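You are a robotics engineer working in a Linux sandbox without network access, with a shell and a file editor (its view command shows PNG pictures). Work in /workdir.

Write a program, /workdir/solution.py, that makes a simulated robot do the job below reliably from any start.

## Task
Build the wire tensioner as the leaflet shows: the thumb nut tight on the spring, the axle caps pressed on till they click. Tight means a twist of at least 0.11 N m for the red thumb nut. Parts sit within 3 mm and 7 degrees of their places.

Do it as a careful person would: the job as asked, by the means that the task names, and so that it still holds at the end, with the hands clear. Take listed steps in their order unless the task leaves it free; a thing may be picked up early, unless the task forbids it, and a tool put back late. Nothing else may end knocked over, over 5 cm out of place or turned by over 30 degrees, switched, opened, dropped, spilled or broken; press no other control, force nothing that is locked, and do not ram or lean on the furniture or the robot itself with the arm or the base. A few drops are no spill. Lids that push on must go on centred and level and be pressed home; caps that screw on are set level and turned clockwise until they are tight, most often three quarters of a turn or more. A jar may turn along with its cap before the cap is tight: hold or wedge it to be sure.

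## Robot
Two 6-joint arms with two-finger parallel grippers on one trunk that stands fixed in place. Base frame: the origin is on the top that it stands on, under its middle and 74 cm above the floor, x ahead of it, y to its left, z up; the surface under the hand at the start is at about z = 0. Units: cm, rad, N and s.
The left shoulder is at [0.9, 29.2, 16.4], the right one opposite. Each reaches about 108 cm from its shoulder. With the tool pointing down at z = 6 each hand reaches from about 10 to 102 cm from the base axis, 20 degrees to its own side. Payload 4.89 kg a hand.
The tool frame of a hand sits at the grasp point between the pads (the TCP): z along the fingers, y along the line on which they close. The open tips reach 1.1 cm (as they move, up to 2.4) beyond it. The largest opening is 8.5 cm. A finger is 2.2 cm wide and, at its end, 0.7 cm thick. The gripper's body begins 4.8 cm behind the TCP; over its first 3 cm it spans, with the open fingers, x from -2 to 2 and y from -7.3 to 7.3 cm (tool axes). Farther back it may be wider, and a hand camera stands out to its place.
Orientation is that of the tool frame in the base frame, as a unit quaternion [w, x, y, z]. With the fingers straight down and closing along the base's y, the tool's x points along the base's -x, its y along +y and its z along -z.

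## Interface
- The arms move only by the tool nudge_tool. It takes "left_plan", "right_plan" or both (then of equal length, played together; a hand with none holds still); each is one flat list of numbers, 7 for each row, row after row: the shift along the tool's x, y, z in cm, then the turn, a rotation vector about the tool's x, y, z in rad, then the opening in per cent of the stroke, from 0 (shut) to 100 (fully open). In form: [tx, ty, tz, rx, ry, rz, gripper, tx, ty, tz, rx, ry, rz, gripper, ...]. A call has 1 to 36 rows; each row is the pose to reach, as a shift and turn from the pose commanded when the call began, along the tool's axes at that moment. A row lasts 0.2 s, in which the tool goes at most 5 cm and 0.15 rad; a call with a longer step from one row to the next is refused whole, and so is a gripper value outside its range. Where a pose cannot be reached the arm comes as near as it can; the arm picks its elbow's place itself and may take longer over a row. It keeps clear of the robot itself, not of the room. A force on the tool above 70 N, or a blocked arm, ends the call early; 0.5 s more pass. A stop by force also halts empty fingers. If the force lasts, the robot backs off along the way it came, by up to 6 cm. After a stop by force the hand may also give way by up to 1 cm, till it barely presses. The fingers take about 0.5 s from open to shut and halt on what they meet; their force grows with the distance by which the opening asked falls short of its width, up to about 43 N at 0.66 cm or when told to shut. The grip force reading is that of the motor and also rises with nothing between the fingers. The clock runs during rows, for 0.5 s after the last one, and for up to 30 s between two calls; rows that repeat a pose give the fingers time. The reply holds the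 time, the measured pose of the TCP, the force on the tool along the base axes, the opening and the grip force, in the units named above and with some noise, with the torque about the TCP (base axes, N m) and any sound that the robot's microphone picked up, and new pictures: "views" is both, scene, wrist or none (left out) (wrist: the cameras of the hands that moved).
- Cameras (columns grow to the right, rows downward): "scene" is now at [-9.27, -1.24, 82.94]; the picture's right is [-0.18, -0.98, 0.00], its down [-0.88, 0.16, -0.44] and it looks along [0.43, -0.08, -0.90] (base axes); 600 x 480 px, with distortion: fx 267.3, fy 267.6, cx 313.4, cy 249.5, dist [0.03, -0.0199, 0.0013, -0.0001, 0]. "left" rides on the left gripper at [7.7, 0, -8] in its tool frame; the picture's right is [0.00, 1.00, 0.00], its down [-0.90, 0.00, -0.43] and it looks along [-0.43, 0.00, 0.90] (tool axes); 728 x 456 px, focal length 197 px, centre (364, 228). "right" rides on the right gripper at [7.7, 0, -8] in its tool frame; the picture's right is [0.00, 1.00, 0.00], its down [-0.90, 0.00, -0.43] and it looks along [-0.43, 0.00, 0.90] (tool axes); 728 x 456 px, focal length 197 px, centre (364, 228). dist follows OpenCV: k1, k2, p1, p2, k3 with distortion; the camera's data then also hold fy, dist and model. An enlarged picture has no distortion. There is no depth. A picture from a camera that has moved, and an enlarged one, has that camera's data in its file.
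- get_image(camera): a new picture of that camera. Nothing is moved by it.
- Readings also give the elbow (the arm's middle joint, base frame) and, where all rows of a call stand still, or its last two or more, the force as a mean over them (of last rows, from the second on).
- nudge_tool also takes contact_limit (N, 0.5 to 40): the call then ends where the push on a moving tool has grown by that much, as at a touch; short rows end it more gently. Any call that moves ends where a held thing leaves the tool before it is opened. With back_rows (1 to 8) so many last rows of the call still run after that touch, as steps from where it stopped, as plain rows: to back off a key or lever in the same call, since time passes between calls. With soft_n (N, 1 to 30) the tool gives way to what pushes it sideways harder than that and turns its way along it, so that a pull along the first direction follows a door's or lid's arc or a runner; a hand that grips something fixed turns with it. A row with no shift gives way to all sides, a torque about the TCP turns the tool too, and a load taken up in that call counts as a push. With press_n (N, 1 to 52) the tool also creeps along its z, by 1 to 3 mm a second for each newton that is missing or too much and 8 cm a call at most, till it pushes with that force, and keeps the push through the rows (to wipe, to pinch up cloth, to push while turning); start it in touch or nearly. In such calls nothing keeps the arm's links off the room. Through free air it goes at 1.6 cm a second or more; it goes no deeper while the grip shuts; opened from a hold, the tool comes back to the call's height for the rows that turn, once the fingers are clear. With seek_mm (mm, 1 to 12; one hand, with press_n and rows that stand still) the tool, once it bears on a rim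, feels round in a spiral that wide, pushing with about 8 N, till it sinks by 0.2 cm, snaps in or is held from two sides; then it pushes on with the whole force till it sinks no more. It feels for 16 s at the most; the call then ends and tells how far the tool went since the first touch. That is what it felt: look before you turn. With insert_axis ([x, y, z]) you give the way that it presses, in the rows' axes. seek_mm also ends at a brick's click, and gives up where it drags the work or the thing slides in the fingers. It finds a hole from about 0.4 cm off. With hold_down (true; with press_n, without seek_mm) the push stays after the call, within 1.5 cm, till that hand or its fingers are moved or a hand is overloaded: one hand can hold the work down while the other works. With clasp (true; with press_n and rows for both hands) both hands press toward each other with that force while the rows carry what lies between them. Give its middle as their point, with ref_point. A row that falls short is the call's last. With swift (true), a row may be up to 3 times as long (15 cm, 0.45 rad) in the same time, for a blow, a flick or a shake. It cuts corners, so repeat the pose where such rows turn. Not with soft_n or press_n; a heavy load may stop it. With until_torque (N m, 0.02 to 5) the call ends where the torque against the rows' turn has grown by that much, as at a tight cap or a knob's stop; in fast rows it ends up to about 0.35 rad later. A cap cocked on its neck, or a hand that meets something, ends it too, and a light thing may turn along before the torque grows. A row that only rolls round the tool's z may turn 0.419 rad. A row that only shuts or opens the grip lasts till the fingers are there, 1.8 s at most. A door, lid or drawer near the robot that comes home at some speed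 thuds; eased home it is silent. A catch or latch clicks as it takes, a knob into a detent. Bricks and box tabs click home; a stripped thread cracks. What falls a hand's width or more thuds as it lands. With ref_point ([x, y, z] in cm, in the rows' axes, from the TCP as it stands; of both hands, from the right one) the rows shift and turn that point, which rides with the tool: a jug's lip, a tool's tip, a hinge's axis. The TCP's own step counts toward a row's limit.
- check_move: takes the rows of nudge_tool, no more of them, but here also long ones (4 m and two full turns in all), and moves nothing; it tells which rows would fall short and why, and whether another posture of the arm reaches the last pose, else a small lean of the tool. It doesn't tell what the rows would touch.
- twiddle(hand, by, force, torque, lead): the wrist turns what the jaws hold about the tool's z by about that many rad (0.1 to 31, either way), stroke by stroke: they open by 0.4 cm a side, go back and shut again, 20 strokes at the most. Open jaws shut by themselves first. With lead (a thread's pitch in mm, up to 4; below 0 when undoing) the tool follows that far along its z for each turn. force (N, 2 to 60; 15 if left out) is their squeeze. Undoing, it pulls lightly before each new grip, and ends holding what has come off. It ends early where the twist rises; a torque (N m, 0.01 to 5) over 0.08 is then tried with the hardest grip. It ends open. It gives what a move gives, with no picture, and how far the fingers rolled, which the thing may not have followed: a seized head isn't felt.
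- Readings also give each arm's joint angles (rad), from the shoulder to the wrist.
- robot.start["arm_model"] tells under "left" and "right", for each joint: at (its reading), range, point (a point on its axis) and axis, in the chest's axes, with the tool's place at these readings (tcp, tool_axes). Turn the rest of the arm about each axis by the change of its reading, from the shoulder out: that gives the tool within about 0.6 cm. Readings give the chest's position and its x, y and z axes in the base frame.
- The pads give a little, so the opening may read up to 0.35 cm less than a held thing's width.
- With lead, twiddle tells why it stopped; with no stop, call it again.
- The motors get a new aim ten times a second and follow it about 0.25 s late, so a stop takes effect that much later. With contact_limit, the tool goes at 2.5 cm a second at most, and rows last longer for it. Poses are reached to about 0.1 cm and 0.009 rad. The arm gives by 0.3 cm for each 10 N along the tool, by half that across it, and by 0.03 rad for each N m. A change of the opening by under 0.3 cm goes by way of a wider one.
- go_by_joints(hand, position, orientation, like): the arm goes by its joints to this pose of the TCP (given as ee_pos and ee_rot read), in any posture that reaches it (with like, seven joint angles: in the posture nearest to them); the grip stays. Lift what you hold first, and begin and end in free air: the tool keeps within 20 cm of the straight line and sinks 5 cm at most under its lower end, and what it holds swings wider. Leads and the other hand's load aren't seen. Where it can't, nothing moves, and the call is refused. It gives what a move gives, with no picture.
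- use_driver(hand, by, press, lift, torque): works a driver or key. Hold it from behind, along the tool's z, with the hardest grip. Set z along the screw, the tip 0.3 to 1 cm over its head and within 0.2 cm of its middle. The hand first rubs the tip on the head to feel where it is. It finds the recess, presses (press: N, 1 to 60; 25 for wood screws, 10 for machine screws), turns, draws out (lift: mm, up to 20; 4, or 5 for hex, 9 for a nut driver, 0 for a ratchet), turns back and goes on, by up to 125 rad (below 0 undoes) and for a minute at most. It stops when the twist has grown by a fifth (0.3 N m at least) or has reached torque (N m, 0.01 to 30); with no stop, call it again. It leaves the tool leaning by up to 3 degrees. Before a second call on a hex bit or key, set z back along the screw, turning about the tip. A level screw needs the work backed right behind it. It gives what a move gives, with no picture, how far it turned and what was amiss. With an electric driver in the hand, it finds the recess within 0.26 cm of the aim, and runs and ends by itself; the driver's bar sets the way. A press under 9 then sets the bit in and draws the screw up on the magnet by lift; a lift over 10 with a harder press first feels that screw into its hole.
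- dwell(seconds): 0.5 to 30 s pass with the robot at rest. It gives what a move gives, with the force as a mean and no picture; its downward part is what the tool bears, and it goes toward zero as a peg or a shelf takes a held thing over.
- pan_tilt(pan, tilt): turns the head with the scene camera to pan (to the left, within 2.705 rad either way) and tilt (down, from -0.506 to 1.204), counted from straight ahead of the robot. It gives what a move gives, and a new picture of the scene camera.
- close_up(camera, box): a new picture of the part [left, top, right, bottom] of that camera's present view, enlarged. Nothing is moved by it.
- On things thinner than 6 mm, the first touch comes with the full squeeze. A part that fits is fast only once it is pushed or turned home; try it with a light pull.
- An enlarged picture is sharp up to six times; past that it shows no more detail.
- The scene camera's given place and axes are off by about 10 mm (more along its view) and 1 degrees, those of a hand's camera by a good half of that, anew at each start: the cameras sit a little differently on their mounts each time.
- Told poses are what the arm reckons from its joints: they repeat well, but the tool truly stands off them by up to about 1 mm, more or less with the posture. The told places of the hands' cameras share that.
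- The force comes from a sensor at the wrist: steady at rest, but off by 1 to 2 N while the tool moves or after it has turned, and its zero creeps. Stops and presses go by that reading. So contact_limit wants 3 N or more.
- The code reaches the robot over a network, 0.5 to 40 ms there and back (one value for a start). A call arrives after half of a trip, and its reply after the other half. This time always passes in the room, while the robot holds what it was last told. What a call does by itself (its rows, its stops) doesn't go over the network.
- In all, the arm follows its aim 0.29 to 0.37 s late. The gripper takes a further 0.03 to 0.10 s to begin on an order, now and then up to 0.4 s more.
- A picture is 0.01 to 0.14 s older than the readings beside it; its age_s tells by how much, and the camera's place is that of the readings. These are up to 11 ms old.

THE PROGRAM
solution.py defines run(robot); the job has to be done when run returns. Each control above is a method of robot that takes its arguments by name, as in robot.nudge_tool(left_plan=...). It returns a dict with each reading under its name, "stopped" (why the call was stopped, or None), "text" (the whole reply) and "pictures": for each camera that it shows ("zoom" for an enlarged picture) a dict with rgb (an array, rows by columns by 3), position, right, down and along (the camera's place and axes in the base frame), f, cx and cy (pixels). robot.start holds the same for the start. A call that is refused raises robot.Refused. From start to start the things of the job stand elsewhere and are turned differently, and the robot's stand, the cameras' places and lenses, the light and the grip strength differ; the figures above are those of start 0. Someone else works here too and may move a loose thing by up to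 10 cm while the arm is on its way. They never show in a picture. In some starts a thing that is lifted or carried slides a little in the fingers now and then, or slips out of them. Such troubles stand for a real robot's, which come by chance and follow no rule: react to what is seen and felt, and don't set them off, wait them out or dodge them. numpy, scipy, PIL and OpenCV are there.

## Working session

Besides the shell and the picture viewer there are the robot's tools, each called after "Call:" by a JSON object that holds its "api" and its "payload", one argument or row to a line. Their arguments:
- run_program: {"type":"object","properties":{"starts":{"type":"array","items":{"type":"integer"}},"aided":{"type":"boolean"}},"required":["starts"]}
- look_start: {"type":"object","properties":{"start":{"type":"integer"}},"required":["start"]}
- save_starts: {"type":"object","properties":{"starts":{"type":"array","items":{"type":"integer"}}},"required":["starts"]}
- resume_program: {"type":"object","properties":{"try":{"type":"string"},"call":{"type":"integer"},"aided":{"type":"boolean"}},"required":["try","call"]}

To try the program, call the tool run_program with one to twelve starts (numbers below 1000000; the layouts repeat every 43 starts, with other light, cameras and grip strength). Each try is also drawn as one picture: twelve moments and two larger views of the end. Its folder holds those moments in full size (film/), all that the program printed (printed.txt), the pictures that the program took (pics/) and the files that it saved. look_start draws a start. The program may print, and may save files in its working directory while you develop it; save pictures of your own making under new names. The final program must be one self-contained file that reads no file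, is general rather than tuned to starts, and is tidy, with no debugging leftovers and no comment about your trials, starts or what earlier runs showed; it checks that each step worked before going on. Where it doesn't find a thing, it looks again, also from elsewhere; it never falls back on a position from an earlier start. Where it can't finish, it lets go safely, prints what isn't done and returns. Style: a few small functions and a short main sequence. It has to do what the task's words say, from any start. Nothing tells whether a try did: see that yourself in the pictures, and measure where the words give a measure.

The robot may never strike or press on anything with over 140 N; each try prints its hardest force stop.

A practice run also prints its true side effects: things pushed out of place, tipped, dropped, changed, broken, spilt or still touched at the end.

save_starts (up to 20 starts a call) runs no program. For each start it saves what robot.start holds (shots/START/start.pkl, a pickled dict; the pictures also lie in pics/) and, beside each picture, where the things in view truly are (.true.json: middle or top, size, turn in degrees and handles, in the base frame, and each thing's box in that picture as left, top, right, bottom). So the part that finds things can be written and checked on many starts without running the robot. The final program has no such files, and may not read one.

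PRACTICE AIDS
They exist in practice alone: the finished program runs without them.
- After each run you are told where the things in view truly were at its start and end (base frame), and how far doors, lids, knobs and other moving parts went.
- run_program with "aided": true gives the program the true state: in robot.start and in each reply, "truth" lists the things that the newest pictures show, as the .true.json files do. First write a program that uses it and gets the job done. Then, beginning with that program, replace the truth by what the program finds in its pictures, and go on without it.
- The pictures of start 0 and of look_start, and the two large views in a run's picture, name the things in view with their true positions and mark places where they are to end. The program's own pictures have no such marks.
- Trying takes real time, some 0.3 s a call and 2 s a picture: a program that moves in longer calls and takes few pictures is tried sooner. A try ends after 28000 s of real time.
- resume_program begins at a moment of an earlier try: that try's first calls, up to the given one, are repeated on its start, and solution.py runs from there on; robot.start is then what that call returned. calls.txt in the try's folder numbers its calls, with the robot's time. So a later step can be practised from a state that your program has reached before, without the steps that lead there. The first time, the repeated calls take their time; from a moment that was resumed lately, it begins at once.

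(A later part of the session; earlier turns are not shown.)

```bash
cd /workdir; cat src/d_robot.py src/e_finding.py
```

```text
# ---------------------------------------------------------------- the robot's body

SIDES = {"left": 1, "right": -1}
BASE_X, BASE_Y, SHOULDER_Z = 6.0, 42.0, 16.4
UPPER_ARM, FOREARM, SIDE_STEP, WRIST_STEP, HAND_LENGTH = 42.5, 39.2, 13.4, 10.0, 24.2
FULL_GAP, FINGER_HALF_WIDTH, TIP_EDGE = 8.5, 1.1, 0.93
ROLL_LIMIT, REARMOST = 2.95, -1.9
PARKED, READY = (-1.8, 22.0, 71.0), (-0.85, 48.0, 36.0)
DOWN = about(Y, np.pi)
CAMERA = pose([7.68, 0, -7.97]) @ about(Y, -0.4445) @ about(Z, np.pi / 2)
MAST = [cylinder(11, 0, 5.5), cylinder(8, 0, 10), box(16, 5.6, 9.3, 12), box(22, 22, 70, 95, (-10, 0)),
        cylinder(4.6, 0, 66).moved(pose([-1, 0, 10], -0.15 * Y))]
BASES = [cylinder(diameter, 0, high, (BASE_X, side * BASE_Y))
         for side in SIDES.values() for diameter, high in ((15.4, 4), (13, 24))]
GUARDS = [cylinder(diameter, 0, high, (BASE_X, side * BASE_Y))  # the robot keeps its open hand out of these
          for side in SIDES.values() for diameter, high in ((21.6, 7.5), (18, 25.5))]


def tip_reach(gap):
    """How far the finger tips stand out beyond the TCP."""
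    return np.interp(gap, [2.1, 3.4, 4.7, 6.4, 8.5], [2.41, 2.33, 2.14, 1.77, 1.1])


def finger_balls(gap):
    """Balls (x, y, z, radius) in the tool frame that cover the pads."""
    y, tip = gap / 2, tip_reach(gap)
    balls = [(x, y + dy, tip, 0) for x in np.linspace(-1, 1, 5) * FINGER_HALF_WIDTH for dy in (0, 0.7)]
    balls += [(x, y + 0.55, tip - back, 0.65) for x in (-0.55, 0.55) for back in (0.9, 1.9, 2.9)]
    return np.concatenate([balls, np.array(balls) * [1, -1, 1, 1]])


def hand_balls(gap):
    """Balls in the tool frame that cover the links, the gripper's body, the camera and the wrist."""
    knuckle = np.array([0, gap / 2 + 1.4, tip_reach(gap) - 4.9, 1.9])
    side = np.concatenate([np.linspace(knuckle, [0, 5.6, -7.8, 1.9], 4), [(0, 1.5, -7.8, 3)]])
    middle = [(0, 0, z, 4.3) for z in (-10.5, -14, -17.5, -21)] + [(7.9, 0, -9.5, 2.8), (5, 0, -12, 2.2)]
    return np.concatenate([side, side * [1, -1, 1, 1], middle])


def gripper_solids(gap):
    """What of the gripper hides things from its camera, in the tool frame."""
    y, tip = gap / 2, tip_reach(gap)
    pads = [box(2.4, 1.3, tip - 4, tip + 0.1, (0, side * (y + 0.65))) for side in (-1, 1)]
    links = [box(4.0, 4.5, -9, tip - 3.7, (0, side * (y + 1.75))) for side in (-1, 1)]
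    return [box(4.4, 8, -14, -4.6), *pads, *links]


def in_base(T, balls):
    points = apply(T, balls[:, :3])
    return np.concatenate([points, np.broadcast_to(balls[:, 3:], points.shape[:-1] + (1,))], -1)


class Posture:
    """Where the links of an arm are for a stack of tool poses."""

    def __init__(self, side, T):
        self.shoulder = np.array([BASE_X, side * BASE_Y, SHOULDER_Z])
        self.wrist = place_of(T) - HAND_LENGTH * T[:, :3, 2]
        dx, dy, _ = (self.wrist - self.shoulder).T
        self.azimuth = np.arctan2(side * dy, dx) + np.arcsin(SIDE_STEP / np.maximum(np.hypot(dx, dy), SIDE_STEP))
        c, s = np.cos(self.azimuth), np.sin(self.azimuth)
        ahead, self.inward = np.stack([c, side * s, 0 * c], 1), np.stack([s, -side * c, 0 * c], 1)
        outward = unit(side * np.cross(self.inward, T[:, :3, 2]))
        self.roll = np.arctan2((outward * T[:, :3, 1]).sum(1), -(outward * T[:, :3, 0]).sum(1))
        self.knob = self.wrist - WRIST_STEP * outward
        self.forearm_end = self.knob - SIDE_STEP * self.inward
        reach, rise = ((self.forearm_end - self.shoulder) * ahead).sum(1), self.knob[:, 2] - SHOULDER_Z
        span = np.hypot(reach, rise)
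        lift = np.arctan2(rise, reach) + np.arccos(
            np.clip((UPPER_ARM ** 2 + span ** 2 - FOREARM ** 2) / (2 * UPPER_ARM * span), -1, 1))
        self.elbow = self.shoulder + UPPER_ARM * (np.cos(lift)[:, None] * ahead + np.sin(lift)[:, None] * Z)
        self.reach = ((place_of(T) - self.shoulder) * ahead).sum(1)
        self.leeway = np.min([10 * (ROLL_LIMIT - np.abs(self.roll)), span - 16, 3 * (80.6 - span), reach - 8,
                              20 * (self.azimuth - REARMOST)], 0)

    @staticmethod
    def chain(start, end, count, radius):
        points = np.linspace(start, end, count, axis=1)
        return np.concatenate([points, np.full(points.shape[:-1] + (1,), radius)], -1)

    def upper_balls(self):
        joint = self.shoulder + SIDE_STEP * self.inward
        return np.concatenate([self.chain(self.shoulder + 0 * joint, joint, 4, 7.0),
                               self.chain(joint, self.elbow + SIDE_STEP * self.inward, 10, 6.0)], 1)

    def lower_balls(self):
        return np.concatenate([self.chain(self.wrist, self.knob, 3, 5.6),
                               self.chain(self.knob, self.forearm_end, 3, 5.6),
                               self.chain(self.forearm_end, self.elbow, 9, 5.2)], 1)


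def polar_pose(side, azimuth, reach, height):
    """The tool pointing down with its camera toward the arm's base; the azimuth counts outward."""
    c, s = np.cos(azimuth), np.sin(azimuth)
    place = [BASE_X + reach * c + SIDE_STEP * s, side * (BASE_Y + reach * s - SIDE_STEP * c), height]
    return pose(place, side * azimuth * Z) @ DOWN


def ball_gaps(these, those):
    between = norm(these[..., :, None, :3] - those[..., None, :, :3], axis=-1)
    return (between - these[..., :, None, 3] - those[..., None, :, 3]).min((-1, -2))


def line(side, start, end, step=4.0):
    """Poses from start to end, rolling the way that the wrist's range allows."""
    ends = Posture(side, np.array([start, end]))
    natural = side * np.diff(ends.azimuth)[0] - np.diff(ends.roll)[0]
    w, _, _, z = np.roll(Rotation.from_matrix(end[:3, :3] @ start[:3, :3].T).as_quat(), 1)
    swing = natural + wrap(2 * np.arctan2(z, w) - natural)
    lean = turn_of(about(Z, -swing) @ end @ inv(start))
    shift = place_of(end) - place_of(start)
    count = int(max(norm(shift) / step, (abs(swing) + norm(lean)) / 0.13)) + 1
    share = np.arange(1, count + 1) / count
    path = about(Z, share * swing) @ about(lean, share) @ start
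    path[:, :3, 3] = place_of(start) + np.outer(share, shift)
    return path


def raised(T, height):
    """The pose lifted straight up to that height, if it is lower."""
    return pose(max(height - T[2, 3], 0) * Z) @ T


class Arm:
    """One arm with its gripper and its camera."""

    def __init__(self, robot, name):
        self.robot, self.name, self.side = robot, name, SIDES[name]
        self.reply, self.opening = robot.start, FULL_GAP
        self.clicked = False  # whether a cap has been heard to click on, and not to pop off again
        self.mount = np.eye(4)  # how the camera sits off its told place
        self.near_error = 0.0  # how far along the tool's x the camera misplaces what is between the fingers
        self.missed = []  # tool poses that it has lately failed to get to
        self.table = self.plate = None  # the table's colour and the plate's pose, as this arm sees them
        self.held, self.span = None, 0  # the part between the fingers, in the tool frame, and its width

    def read(self, what):
        return self.reply[f"{self.name}_{what}"]

    def ask(self, control, **arguments):
        try:
            return getattr(self.robot, control)(**arguments)
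        except self.robot.Refused as refusal:
            raise Trouble(f"{control} was refused: {refusal}") from None

    def call(self, control, **arguments):
        """Runs a control that moves the arm; returns why it was stopped, or None."""
        self.reply = self.ask(control, **arguments)
        for sound in re.findall(r"snap|click|pop", "".join(re.findall(r"heard:.*", self.reply["text"]))):
            self.clicked = sound != "pop"
        return self.reply["stopped"]

    @property
    def tool(self):
        T = pose(self.read("ee_pos"))
        T[:3, :3] = Rotation.from_quat(np.roll(self.read("ee_rot"), -1)).as_matrix()
        return T

    @property
    def load(self):
        """What it holds, in the base frame, as a list."""
        return [Thing(self.held.shape, self.tool @ self.held.T)] if self.held else []

    def range_to(self, places):
        return norm((places - [BASE_X, self.side * BASE_Y, 0])[..., :2], axis=-1)

    def is_at(self, T, within):
        miss = inv(T) @ self.tool
        return max(norm(place_of(miss)), 13 * norm(turn_of(miss))) < within

    def has_missed(self, T):
        return any(norm((T - other) * [6, 6, 6, 1]) < 3 for other in self.missed)

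    def rows(self, path):
        local = inv(self.tool) @ np.array(path)
        turns = turn_of(local)
        for before, turn in zip(turns, turns[1:]):
            if norm(turn - before) > np.pi:
                turn -= 2 * np.pi * unit(turn)
        grip = np.full((len(local), 1), np.clip(100 * self.opening / FULL_GAP, 0, 100))
        return {f"{self.name}_plan": np.hstack([place_of(local), turns, grip]).ravel().tolist()}

    def can_follow(self, path):
        some = path[::-(len(path) // 30 + 1)][::-1]
        with suppress(Trouble):
            return "every row is in reach" in self.ask("check_move", **self.rows(some))["text"]
        return False

    def follow(self, path):
        for first in range(0, len(path), 20):
            stretch = list(path[first:first + 20])
            stopped = self.call("nudge_tool", **self.rows(stretch + stretch[-1:]))
            if not stopped and not self.is_at(stretch[-1], 0.5) and self.is_at(stretch[-1], 1.5):
                stopped = self.call("nudge_tool", **self.rows(stretch[-1:] * 2))
            if stopped or not self.is_at(stretch[-1], 0.8):
                raise Trouble(f"the {self.name} arm did not get there: {stopped or 'it fell short'}")

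    def straight(self, goal, step=3.0):
        self.follow(line(self.side, self.tool, goal, step))

    def feel_to(self, goal, force=5):
        """Goes slowly toward the goal until it touches something; returns the distance that is left."""
        path = line(self.side, self.tool, goal, max(0.25, norm(place_of(goal - self.tool)) / 32))
        self.call("nudge_tool", **self.rows([*path, goal]), contact_limit=force)
        return norm(place_of(goal - self.tool))

    def press(self, force, **options):
        """Pushes straight down."""
        down = (-self.tool[2, :3]).tolist()
        return self.call("nudge_tool", **self.rows([self.tool] * 6), press_n=force, insert_axis=down, **options)

    def grip(self, opening):
        self.opening = opening
        self.call("nudge_tool", **self.rows([self.tool] * 3))

    def sweep(self, *stations):
        """Goes round its own base through stations (azimuth, reach, height)."""
        path = [self.tool]
        for station in stations:
            path += list(line(self.side, path[-1], polar_pose(self.side, *station)))
        self.follow(path[1:])

    def park(self):
        """Swings in over the table and folds up over its own base, out of the other arm's way."""
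        if norm(place_of(self.tool - polar_pose(self.side, *PARKED))) < 2:
            return
        posture, height = Posture(self.side, self.tool[None]), self.tool[2, 3]
        azimuth, reach = posture.azimuth[0], posture.reach[0]
        if azimuth > 0.5:
            self.sweep(*[(a, reach, height) for a in np.linspace(azimuth, 0.3, 8)[1:]])
            azimuth = 0.3
        self.straight(raised(self.tool, 40))
        self.sweep((azimuth, 36, 54), *[(a, *PARKED[1:]) for a in np.linspace(azimuth, PARKED[0], 10)])

    def unpark(self):
        self.sweep(*[(a, *PARKED[1:]) for a in np.linspace(PARKED[0], READY[0], 5)], (READY[0], 34, 56), READY)

    def view(self, target=None, radius=None):
        """A picture of the hand camera: the whole of it, or enlarged round a target."""
        if target is None:
            return View(self.ask("get_image", camera=self.name)["pictures"][self.name], self)
        x, y, z = apply(inv(self.tool @ CAMERA @ self.mount), target)
        whole = self.robot.start["pictures"][self.name]
        size = np.array(whole["rgb"].shape[1::-1])
        half = size * np.clip(whole["f"] * radius * norm([x, y, z]) / z ** 2 / size[1], 1 / 12, 1 / 2)
        middle = np.clip(size / 2 + whole["f"] * np.array([x, y]) / z, half, size - half)
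        frame = [int(round(v)) for v in (*(middle - half), *(middle + half))]
        return View(self.ask("close_up", camera=self.name, box=frame)["pictures"]["zoom"], self)


# ---------------------------------------------------------------- finding things

CELL = 0.1
COLOURS = ("red", "yellow", "dark", "beige", "steel")
LIKELY, SURE = 0.15, 0.42


def table_colour(view):
    pixels = view.rgb.reshape(-1, 3)
    red, green, blue = pixels.T
    return np.median(pixels[(green > 1.12 * red) & (green > 1.03 * blue) & (green > 40)], 0)


def tints(view, points):
    """How much lighter, redder and bluer than the table the view is at the points."""
    soft = cv2.GaussianBlur(view.rgb, (0, 0), max(0.7, 0.06 * view.scale(points.reshape(-1, 3).mean(0))))
    red, green, blue = np.log((sample(soft, view.project(points)) + 3) / (view.arm.table + 3)).T
    return (red + green + blue).T / 3, (red - green).T, (blue - green).T


def is_pink(warm, cool):
    return (warm > 0.33) & (warm < 0.7) & (cool > 0.03)


def search(shape, T, views, half, yaws, blur, keep=4):
    """The poses near T, standing on the table, at which the shape fits the views best."""
    steps = np.arange(-half, half + 0.01, blur * 1.5)
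    shifts, found = grid(steps, steps, [0]), []
    for yaw in yaws:
        scores = match(shape, T @ about(Z, yaw), views, blur, shifts)
        found.append((scores.max(), pose(shifts[scores.argmax()]) @ T @ about(Z, yaw)))
    found.sort(key=lambda entry: -entry[0])
    return [fit(shape, T, views, 3 * blur, (2, 2, 0, 0, 0, 0.2)) for _, T in found[:keep]]


def find_fixture(shape, T, views, half=10.0):
    poses = search(shape, T, views, half, np.linspace(-0.6, 0.6, 17), 0.4)
    return max((Thing(shape, T, match(shape, T, views, 0.12)[0]) for T in poses), key=lambda thing: thing.score)


def ground(fixtures, points, margin=0.0):
    """The height of the surface under the points: the table, or a board or the plate widened by the margin."""
    height = np.zeros(len(points))
    for thing in fixtures:
        slab = thing.solids[0]
        if thing.shape is not LEAFLET:
            over = slab.distance(points * [1, 1, 0] + slab.T[2, 3] * Z) <= margin
            height[over] = slab.T[2, 3] + slab.half[2]
    return height


def widened(mask, reach):
    size = 2 * round(reach / CELL) + 1
    return cv2.dilate(mask.astype(np.uint8), cv2.getStructuringElement(cv2.MORPH_ELLIPSE, (size, size))) > 0


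def hull(mask):
    cells = np.zeros(mask.shape, np.uint8)
    if mask.any():
        cv2.fillConvexPoly(cells, cv2.convexHull(cv2.findNonZero(mask.astype(np.uint8))), 1)
    return cells > 0


def smoothed(image, reach):
    return cv2.GaussianBlur(image.astype(np.float32), (0, 0), reach / CELL)


class Chart:
    """A view laid flat on the table round a place; for each colour, where it shows and where it could."""

    def __init__(self, view, middle, half, fixtures, known, ignored):
        xs, ys = (np.arange(middle[k] - half[k], middle[k] + half[k], CELL) for k in (0, 1))
        self.view, self.eye = view, place_of(view.camera)
        self.points = np.stack(np.broadcast_arrays(xs[:, None], ys, 0.0), -1)
        light, warm, cool = tints(view, self.points)
        slabs = [thing.solids[0] for thing in fixtures if thing.shape is not LEAFLET]
        table = ~self.shadow(slabs)
        tops = self.shadow([Solid(slab.T @ pose(slab.half * Z), slab.half * [1, 1, 0] + 0.02) for slab in slabs])
        off_table = ~hull(~widened(table & ((np.hypot(warm, cool) > 0.12) | (light < -0.6)), 0.5))
        covered = off_table | ~view.frames(self.points) | self.shadow(view.gripper + MAST + BASES + ignored)
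        uprights = self.shadow([solid for solid in solids_of([*fixtures, *known]) if solid not in slabs])
        plain = ~widened(covered | uprights, 0.4) & ~(widened(~table, 0.3) & widened(~tops, 0.3))
        sharp = np.hypot(*np.gradient(smoothed(light, 0.06), CELL)) * ~widened(~plain, 0.1)
        self.open = {"dark": plain, "beige": plain, "steel": plain}
        for colour in ("red", "yellow"):
            alike = [thing for thing in known if thing.shape.colour == colour]
            leaflet = [thing for thing in fixtures if thing.shape is LEAFLET]
            self.open[colour] = ~widened(covered | self.shadow(solids_of(alike + leaflet)), 0.4)
        unlike_ground = plain & ((sharp > 0.55) | (table & (warm > 0.13)) | is_pink(warm, cool))
        self.masks = {"red": warm > 0.8, "yellow": (cool < -0.35) & (warm > 0.15),
                      "dark": (light < -0.35) & (cool > 0.07),
                      "beige": (warm - cool > 0.145) & (warm < 0.45) & (cool > -0.15) & (light > -0.4),
                      "steel": ~widened(~widened(unlike_ground, 0.5), 0.5)}

    def shadow(self, solids):
        """The cells that the solids hide."""
        cells = np.zeros(self.points.shape[:2], np.uint8)
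        for solid in solids:
            points = corners(solid, 2 + int(solid.half[2])) - self.eye
            points = points[points[:, 2] < -1]
            flat = (self.eye - points * self.eye[2] / points[:, 2:] - self.points[0, 0])[:, 1::-1]
            if len(flat):
                cv2.fillConvexPoly(cells, cv2.convexHull(np.int32(flat * 16 / CELL)), 1, shift=4)
        return cells > 0

    def near(self, point, reach):
        return norm(self.points - point, axis=-1) < reach

    def lifted(self, point, height):
        """The point at that height on the line of sight to a point of the table."""
        return point + (self.eye - point) * height / self.eye[2]

    def agreement(self, thing, mask):
        """How well the mask fills the thing's outline and ends there, from 0 to 1."""
        inside, free = self.shadow(thing.solids), self.open[thing.shape.colour]
        margin = 0.6 if thing.shape.colour == "steel" else 0.2
        around = widened(inside, margin + 0.4) & ~widened(inside, margin)
        fill, spill = ((mask & cells & free).sum() / ((cells & free).sum() + 10) for cells in (inside, around))
        return min(fill / 0.8, 1) * (1 - spill / 2)


def attitudes(kind):
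    """Groups of ways in which a part may rest: upright, on the edge of something, upside down and lying."""
    ends = [UPRIGHT] if kind.reversible else [UPRIGHT, INVERTED]
    if not kind.is_round:
        return [*(about(Z, circle(24)[:12]) @ end for end in ends),
                *(about(Z, circle(24)) @ LYING @ about(Z, roll) for roll in (0, np.pi / 2))]
    return [*(end[None] for end in ends), *(about(Z, circle(8)) @ about(Y, 0.4) @ end for end in ends),
            about(Z, circle(20)[:10 * len(ends)]) @ LYING]


def rest_height(kind, T):
    return -(kind.corners @ T[2, :3]).min()


def settled(kind, T, views, fixtures):
    """The pose put flat on the ground and fitted there, where it nearly is so."""
    if kind.is_round:
        T = pose(place_of(T), np.arctan2(T[1, 2], T[0, 2]) * Z) @ about(Y, tilt_of(T))
    face = np.round(T[2, :3] * 0.51)
    flat = T @ pose(turn=np.cross(face, T[2, :3]))
    flat[2, 3] = rest_height(kind, flat) + ground(fixtures, place_of(T)[None])[0]
    level = np.ptp(ground(fixtures, apply(T, 1.2 * kind.corners))) == 0
    if face @ T[2, :3] < np.cos(0.25 if level else 0.11) or abs(flat[2, 3] - T[2, 3]) > 0.5:
        return T
    return fit(kind, flat, views, 0.25, (1, 1, 0, 0, 0, 0.2), others=solids_of(fixtures))


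def rough_fit(kind, T, eye, leading, views):
    """The pose shifted level to fit the leading views, then along the line of sight to fit all, and how well."""
    across = grid(*[np.linspace(-1, 1, 11)] * 2, [0])
    T = pose(across[match(kind, T, leading, 0.14, across).argmax()]) @ T
    along = np.outer([0, -0.3, 0.3, -0.6, 0.6, -0.9, 0.9], unit(eye - place_of(T)))
    scores = match(kind, T, views, 0.12, along) - 0.03 * norm(along, axis=1)
    return Thing(kind, pose(along[scores.argmax()]) @ T, scores.max())


def likelihood(kind, T, fixtures):
    """Less than 1 for a pose that is off the ground, sunk into it or upside down."""
    points = apply(T, kind.corners)
    least, most = ((points[:, 2] - ground(fixtures, points, margin)).min() for margin in (0.3, -0.3))
    doubt = [0.3, 0.6] @ (1 - np.exp(-4 * np.square([max(least, 0), min(most, 0)])))
    return (1 - doubt) * (0.9 if tilt_of(T) > 2.4 and not kind.reversible else 1)


def eyelet_weight(guide, views):
    """From 1 to 1.5, as clearly as a view shows the guide's pink eyelet: its grey edges alone are often faint."""
    points = apply(guide.T, EYELET)
    pink = max((is_pink(*tints(view, points)[1:]) & view.shows(points, guide.solids)).sum() for view in views)
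    return np.interp(pink, [1, 5], [1, 1.5])


def best_first(things):
    return sorted(things, key=lambda thing: -thing.score)


def locate(kind, chart, mask, seed, views, fixtures):
    """The part of that kind which fits best at a seed of the chart's mask."""
    for _ in range(4):
        seed = chart.points[mask & chart.near(seed, kind.height / 4 + kind.radius + 0.5)].mean(0)
    blocks = [solid for solid in solids_of(fixtures) if solid.distance(seed) < 8]
    floor, things = ground(fixtures, chart.lifted(seed, 1.5)[None])[0], []
    for group, leading in itertools.product(attitudes(kind), [[chart.view], views][:len(views)]):
        poses = [pose(chart.lifted(seed, floor + rest_height(kind, T))) @ T for T in group]
        for rough in best_first(rough_fit(kind, T, chart.eye, leading, views) for T in poses)[:2]:
            T = fit(kind, rough.T, views, 0.35, (0.5, 0.5, 0.2, 0.2, 0.2, 0.2), others=blocks)
            T = settled(kind, T, views, fixtures)
            score = match(kind, T, views, 0.04, others=blocks)[0] * likelihood(kind, T, fixtures)
            things.append(Thing(kind, T, score * chart.agreement(Thing(kind, T), mask)))
    best = best_first(things)[0]
    return Thing(kind, best.T, best.score * eyelet_weight(best, views)) if kind is GUIDE else best


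def darkness(T, views, mark, beside):
    """How much darker the upper side of one ring (radius, height) on a part shows than that of another."""
    outward = about(Z, circle(24))[:, :3, 0]
    rings = np.array([apply(T, radius * outward + height * Z) for radius, height in (mark, beside)])
    rings = rings[:, rings[0, :, 2] > T[2, 3] + 0.4]
    dark, light = np.ones(2) + sum(sample(view.rgb, view.project(rings)).sum((1, 2))
                                   for view in views if rings.size and view.shows(rings[0]).all())
    return 1 - dark / light


def right_way_up(thing, views, earlier):
    """The thing, turned over if need be: a cap by its groove or hole, a part with like ends as it was known to be."""
    kind, ways = thing.shape, [thing.T, thing.T @ INVERTED]
    if kind is not CAP:
        same = [old for old in earlier if old.shape is kind and norm(old.place - thing.place) < 3]
        over = kind.reversible and bool(same) and same[0].T[:3, 2] @ thing.T[:3, 2] < -0.5
    elif abs(thing.T[2, 2]) > 0.7:
        upright = int(thing.T[2, 2] > 0)
        over = upright == (darkness(ways[upright], views, (0.15, -0.8), (0.47, -0.8)) > 0.1)
    else:
        over = np.argmax([max(darkness(T, views, (0.7, z), (0.7, z - 0.15)) for z in np.linspace(0.2, 0.4, 9))
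                          for T in ways])
    return Thing(kind, ways[int(over)], thing.score)


def distinct(things):
    """The things without those that lie within a surer one, the surest first."""
    kept = []
    for thing in best_first(things):
        if distance(solids_of(kept), thing.place) > 0.3:
            kept.append(thing)
    return kept


def find_parts(charts, kinds, fixtures):
    """The parts that the charts show, the surest first."""
    found = []
    for colour, chart in itertools.product(COLOURS, charts):
        choice = [kind for kind in kinds if kind.colour == colour]
        sure = [thing for thing in found if thing.score > SURE or thing.shape.colour == colour]
        mask = chart.masks[colour] & chart.open[colour] & ~widened(chart.shadow(solids_of(sure)), 0.5)
        for _ in range(6 if choice else 0):
            density = smoothed(mask, 0.4)
            if density.max() < 0.55:
                break
            seed = chart.points.reshape(-1, 3)[density.argmax()]
            views = [c.view for c in charts if c is chart or c.view.shows(chart.lifted(seed, 1.2)[None])[0]]
            thing = best_first(locate(kind, chart, mask, seed, views, fixtures) for kind in choice)[0]
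            mask = mask & ~chart.near(seed, 1.2)
            if thing.score > LIKELY:
                found.append(thing)
                mask &= ~widened(chart.shadow(thing.solids), 0.5)
    return distinct(found)
```

```bash
cd /workdir; cat src/f_planning.py
```

```text
# ---------------------------------------------------------------- planning moves and grasps

TABLE = box(400, 400, -10, 0)
# Counted from the plate: the walls, and the far corners of the table, where things stand that are no part of the job.
WALLS = [box(400, 20, 0, 150, (0, 69.5)), box(400, 20, 0, 150, (0, -76)), box(20, 400, 0, 150, (54, 0))]
FAR_CORNERS = [box(20, 30, 0, 13, (38, side * 59)) for side in SIDES.values()]
SPARE_GAP, HOVER, MOST_LEAN = 1.0, 4.0, 1.1
Plan = namedtuple("Plan", "cost hold width")


class Bench:
    """The two arms, and what is known of the things on the table."""

    def __init__(self, robot):
        self.arms = [Arm(robot, name) for name in SIDES]
        self.arm = None
        self.walls, self.corners, self.furniture, self.loose, self.done = [], [], [], [], []
        self.retrying = False
        self.last_seen = None  # where the part now wanted last was
        self.tried = Counter()  # how often each way of fetching it has been tried

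    @property
    def other_arm(self):
        return self.arms[self.arm is self.arms[0]]

    @property
    def fixtures(self):
        return ([] if self.arm.plate is None else [Thing(PLATE, self.arm.plate)]) + self.furniture

    @property
    def fitted(self):
        return [Thing(step.kind, step.pose(self.arm.plate, step.seat)) for step in self.done]

    @property
    def wanted(self):
        return [kind for kind in KINDS if any(step.kind is kind for step in STEPS[len(self.done):])]

    def obstacles(self, but=None):
        things = [thing for thing in (*self.fixtures, *self.fitted, *self.loose) if thing is not but]
        berths = [LEAFLET_BERTH.moved(thing.T) for thing in things if thing.shape is LEAFLET]
        return [TABLE, *MAST, *self.walls, *self.corners, *berths, *solids_of(things)]


def gap_to(solids, balls):
    """The least gap between each set of balls and the solids."""
    points = balls[..., :3].reshape(-1, 3)
    middle, reach = (points.max(0) + points.min(0)) / 2, norm(np.ptp(points, axis=0)) / 2 + balls[..., 3].max() + 2
    near = [solid for solid in solids if solid.distance(middle) < reach]
    return (distance(near, balls[..., :3]) - balls[..., 3]).min(-1)


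def margins(arm, T, gap, solids, held=None):
    """For each limit that the arm must keep, by how much it keeps it at each tool pose."""
    posture, parked = Posture(arm.side, T), Posture(-arm.side, polar_pose(-arm.side, *PARKED)[None])
    tips = finger_balls(gap)
    if held is not None:
        tips = np.concatenate([tips, np.pad(apply(held.T, held.shape.corners), ((0, 0), (0, 1)))])
    hand, upper = in_base(T, hand_balls(gap)), posture.upper_balls()
    moving = np.concatenate([hand, posture.lower_balls()], 1)
    open_hand = in_base(T, np.concatenate([finger_balls(FULL_GAP), hand_balls(FULL_GAP)]))
    return np.array([gap_to(solids, in_base(T, tips)) - 0.1, gap_to(solids, moving) - 0.3, gap_to(solids, upper) - 1,
                     gap_to(GUARDS, np.concatenate([open_hand, moving], 1)), ball_gaps(hand, upper) - 1,
                     ball_gaps(moving, np.concatenate([parked.upper_balls(), parked.lower_balls()], 1)) - 1,
                     posture.leeway])


def room(arm, T, gap, solids, held=None):
    """How much more room the arm has at each tool pose than it needs."""
    return margins(arm, T, gap, solids, held).min(0)


def awkwardness(arm, T, spare):
    """A cost for tool poses that lean, have little room, or are far round from the present one."""
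    roll = Posture(arm.side, T).roll
    swing = np.abs(roll - Posture(arm.side, arm.tool[None]).roll)
    return tilt_of(T @ DOWN) + 0.5 * np.maximum(1 - spare, 0) + 0.05 * swing + np.maximum(np.abs(roll) - 2.4, 0)


def routes(start, goal):
    """Lists of way points from start to goal, the shortest first."""
    options = [[goal]]
    for height in (0, 9, 13.5, 19, 27, 36):
        up, over = raised(start, height), raised(goal, height)
        level = max(up[2, 3], over[2, 3])
        options += [[up, over, goal], [raised(up, level), raised(over, level), goal]]
        for x, y in grid((17, 26, 35), np.linspace(start[1, 3], goal[1, 3], 3) * 0.8):
            between = [pose([x, y, level], yaw_of(T @ DOWN) * Z) @ DOWN for T in (up, over)]
            options += [[up, *some, over, goal] for some in (between[:1], between[1:], between)]
    return sorted(options, key=lambda way: norm(np.diff(place_of(np.array([start, *way])), axis=0), axis=1).sum())


def joined(side, start, way, step):
    ends = [start, *way]
    return np.concatenate([line(side, a, b, step) for a, b in zip(ends, way) if b is way[-1] or not np.allclose(a, b)])


def way_out(T, margins_at):
    """Way points from a pose, step by step, toward where the arm has more room."""
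    way = [T]
    for _ in range(6):
        options = pose(2.5 * unit(grid(*[[-1, 0, 1]] * 3))) @ way[-1]
        way.append(options[np.exp(-margins_at(options) / 1.5).sum(0).argmin()])
    return way


def clear_routes(bench, goal):
    """The clear routes to the goal, roomy ones first, each with the length of step that suits it."""
    arm, tight = bench.arm, []
    margins_at = partial(margins, arm, gap=max(arm.opening, arm.read("finger_gap")), solids=bench.obstacles(),
                         held=arm.held)
    at_start, at_goal = np.minimum(margins_at(np.array([arm.tool, goal])), 0).T
    if at_goal.min() < -0.05:
        return
    out, back = way_out(arm.tool, margins_at), way_out(goal, margins_at)
    for way in routes(arm.tool, goal) + [out + way + back[::-1] for way in routes(out[-1], back[-1])]:
        path = joined(arm.side, arm.tool, way, 1.5)
        from_start, to_goal = (norm(place_of(path - end), axis=1) for end in (arm.tool, goal))
        need = np.minimum(at_start[:, None] + 0.15 * from_start, 0.15 * to_goal)
        spare = margins_at(path) + 0.05
        if (spare >= np.minimum(need, 1)).all():
            yield way, 2.5 if arm.held else 4.0
        elif (spare >= np.minimum(need, 0)).all():
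            tight.append((way, 2.0))
    yield from tight


def travel(bench, goal, then=()):
    """Takes the hand to the goal by a clear way, if there is one from which it can also reach the further poses."""
    arm = bench.arm
    arm.missed.append(goal)
    for way, step in itertools.islice(clear_routes(bench, goal), 3):
        if arm.can_follow([*joined(arm.side, arm.tool, way, 1.5), *then]):
            arm.follow(joined(arm.side, arm.tool, way, step))
            arm.missed.pop()
            return True
    return False


def rise(bench, height):
    """Lifts the hand straight up toward that height, as far as the arm has room."""
    arm = bench.arm
    path = np.array([arm.tool, *line(arm.side, arm.tool, raised(arm.tool, height), 1.0)])
    spare = margins(arm, path, arm.read("finger_gap"), bench.obstacles())
    free = (spare > np.minimum(spare[:, :1], 0) - 0.3).all(0)
    arm.follow(path[1:np.append(free, False).argmin()])


def go_to_one(bench, poses, costs):
    """Takes the hand to the cheapest of the poses that it can get to."""
    arm = bench.arm
    spare = room(arm, poses, arm.opening, bench.obstacles(), arm.held)
    costs = costs + awkwardness(arm, poses, spare)
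    choice = (poses[n] for n in np.argsort(costs) if spare[n] > 0.3 and not arm.has_missed(poses[n]))
    if not any(travel(bench, T) for T in itertools.islice(choice, 8)):
        raise NoWay(f"the {arm.name} arm finds no way")


def holds(kind):
    """For each width across which a part can be held: tool poses in the part's frame, and their costs."""
    across = 0.4 if kind is GUIDE else 0.8 * kind.radius
    ways = [(*kind.band, about(Z, circle(24 if kind.is_round else 2)), 0),
            (kind.height, -across, across, about(X, np.array([-1, 1]) * np.pi / 2), 3)]
    if kind is GUIDE:
        ways.append((1.1, 0.2, 1.3, about(Z, np.array([-1, 1]) * np.pi / 2), 1))
    if kind is DISC:
        ways.append((2 * kind.radius, -0.7, -0.35, about(Z, circle(24)), 3))
    for width, low, high, frames, extra in ways:
        pitch, aside, depth = grid(circle(24), np.linspace(-1.05, 1.05, 7), np.arange(-0.6, 1.1, 0.1)).T
        along = np.linspace(low - high, high - low, 21) / 2
        inside = depth[:, None] + np.outer(np.cos(pitch), along)
        on_pad = (inside > 0.05) & (np.abs(aside[:, None] + np.outer(np.sin(pitch), along)) < FINGER_HALF_WIDTH - 0.1)
        contact = on_pad.mean(1) * (high - low)
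        cost = extra + 3 * np.maximum(1 - contact / min(high - low, 1.3), 0) + np.abs(aside)
        good = (contact > 0.3) & ((inside.min(1) < 0.05) | (depth < 0.45))
        tools = DOWN @ about(Y, pitch) @ pose(np.outer(-aside, X) + np.outer(depth - tip_reach(width), Z))
        yield width, products(pose((low + high) / 2 * Z), frames, tools[good]), np.tile(cost[good], len(frames))


def placings(bench, arm, targets, hold, width, but=None, slack=0.0):
    """Those poses for a held part at which the hand has room, the best first."""
    tools = targets @ hold
    level = (tilt_of(tools @ DOWN) < MOST_LEAN) & (np.abs(tools[:, 2, 1]) < 0.4)
    if not level.any():
        return []
    targets, tools, solids = targets[level], tools[level], bench.obstacles(but)
    spare = np.min([room(arm, pose(up * Z) @ tools, gap, solids)
                    for up, gap in ((0, width), (0, width + SPARE_GAP), (7, width + SPARE_GAP))], 0)
    wide = gap_to(solids, in_base(pose(0.3 * Z) @ tools, finger_balls(width + 2 * SPARE_GAP) * [1.5, 1, 1, 1]))
    costs = awkwardness(arm, tools, np.minimum(wide, 1)) + tilt_of(tools @ DOWN) + 20 * np.maximum(-spare, 0)
    return [targets[n] for n in np.argsort(costs) if spare[n] >= -slack]


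def grasps(part, targets, solids):
    """The holds for which the fingers have room round the part, and which could set it like the targets."""
    ups = np.unique(targets[:, 2, :3].round(3), axis=0)
    for width, poses, costs in holds(part.shape):
        tools = part.T @ poses
        lean, later_lean = tilt_of(tools @ DOWN), np.arccos(np.clip(-poses[:, :3, 2] @ ups.T, -1, 1)).min(1)
        good = (np.maximum(lean, later_lean) < MOST_LEAN) & (np.abs(tools[:, 2, 1]) < 0.55)
        if good.any():
            poses, tools, costs = poses[good], tools[good], (costs + lean + 2 * later_lean)[good]
            clear = np.minimum(gap_to(solids, in_base(tools, finger_balls(width))),
                               gap_to(solids + part.solids, in_base(tools, finger_balls(width + SPARE_GAP))))
            wide = gap_to(solids, in_base(tools, finger_balls(width + 2 * SPARE_GAP) * [1.3, 1, 1, 1]))
            costs = costs + 1.5 * (wide < 0.1) + 0.5 * (clear < 0.17)
            yield from (Plan(costs[n], poses[n], width) for n in np.flatnonzero(clear > 0.11))


def plans(bench, arm, part, targets):
    """Grasps of the part from which the arm can take it to one of the targets, roughly the best first."""
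    solids, placeable = bench.obstacles(part), {}
    options = sorted(grasps(part, targets, solids), key=lambda plan: plan.cost)
    for first in range(0, len(options), 200):
        batch = options[first:first + 200]
        tools, gap = part.T @ np.array([plan.hold for plan in batch]), max(plan.width for plan in batch) + SPARE_GAP
        low, middle, high = (room(arm, pose(up * Z) @ tools, gap, solids) for up in (0.3, 2, HOVER))
        costs = [plan.cost for plan in batch] + awkwardness(arm, tools, middle)
        for n in np.argsort(costs):
            if min(low[n], high[n]) < 0 or arm.has_missed(pose(HOVER * Z) @ tools[n]):
                continue
            _, hold, width = batch[n]
            seat_in_hand = (width, *inv(hold)[:3, 2:].round(2).ravel())
            if seat_in_hand not in placeable:
                placeable[seat_in_hand] = bool(placings(bench, arm, targets, hold, width, part))
            if placeable[seat_in_hand]:
                yield Plan(costs[n], hold, width)


def free_places(bench, arm, part):
    """A few level places for a part, well clear of other things and handy for the arm."""
    places, patch = grid(np.arange(14, 41, 2), np.arange(-30, 31, 2), [0]), grid(*[np.arange(-5, 6)] * 2, [0])
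    places[:, 2] = ground(bench.fixtures, places)
    points, solids = places[:, None] + patch, bench.obstacles(part)
    uneven = ground(bench.fixtures, points.reshape(-1, 3)).reshape(len(places), -1) != places[:, 2:]
    clear = np.where(uneven | (distance(solids, points + 0.5 * Z) < 0.45), norm(patch, axis=1), 6).min(1)
    costs = 0.04 * np.abs(arm.range_to(places) - 52) + 0.02 * norm(places - part.place, axis=1) - clear
    costs += 9 * (places[:, 2] > 1) + 0.4 * np.maximum(16 - distance(solids, places + 20 * Z), 0)
    chosen = []
    for place in places[np.argsort(costs)]:
        if len(chosen) < 3 and all(norm(place - other) > 9 for other in chosen):
            chosen.append(place)
    return np.array(chosen)


def stopovers(kind):
    """Tilts at which a part may be set down on its way to upright, by cost; from the odd ones it topples."""
    if kind is DISC:
        return {2: 0, 8: 1.22, 14: np.pi}
    return {2: 0, 8: np.pi / 2, 9: 3 * np.pi / 4 - np.arctan2(kind.radius, kind.height / 2) / 2, 14: np.pi}


def resting_poses(bench, arm, part, tilt):
    """Poses in which a part can be set down at a free place; a tilted one points where the hand has room to lean."""
    kind, attitude, sideways = part.shape, about(Y, tilt), 0 < tilt < np.pi
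    headings = grid([-1, 1], [1.2, 1.57, 1.94]).prod(1) if sideways or not kind.is_round else [0]
    height = rest_height(kind, attitude) + (0.4 if tilt % (np.pi / 2) else 0.05)
    spots = products(pose(free_places(bench, arm, part) + height * Z), about(Z, headings))
    if sideways:
        leans = [spots @ about(Y, 0.75) @ DOWN @ pose(-3 * Z, roll * Z) for roll in (0, np.pi)]
        spare = np.max([room(arm, tools, kind.band[0] + SPARE_GAP, bench.obstacles(part)) for tools in leans], 0)
        spots = spots[spare >= min(spare.max(), 0.1)]
    return products(spots, attitude, kind.symmetries)
```

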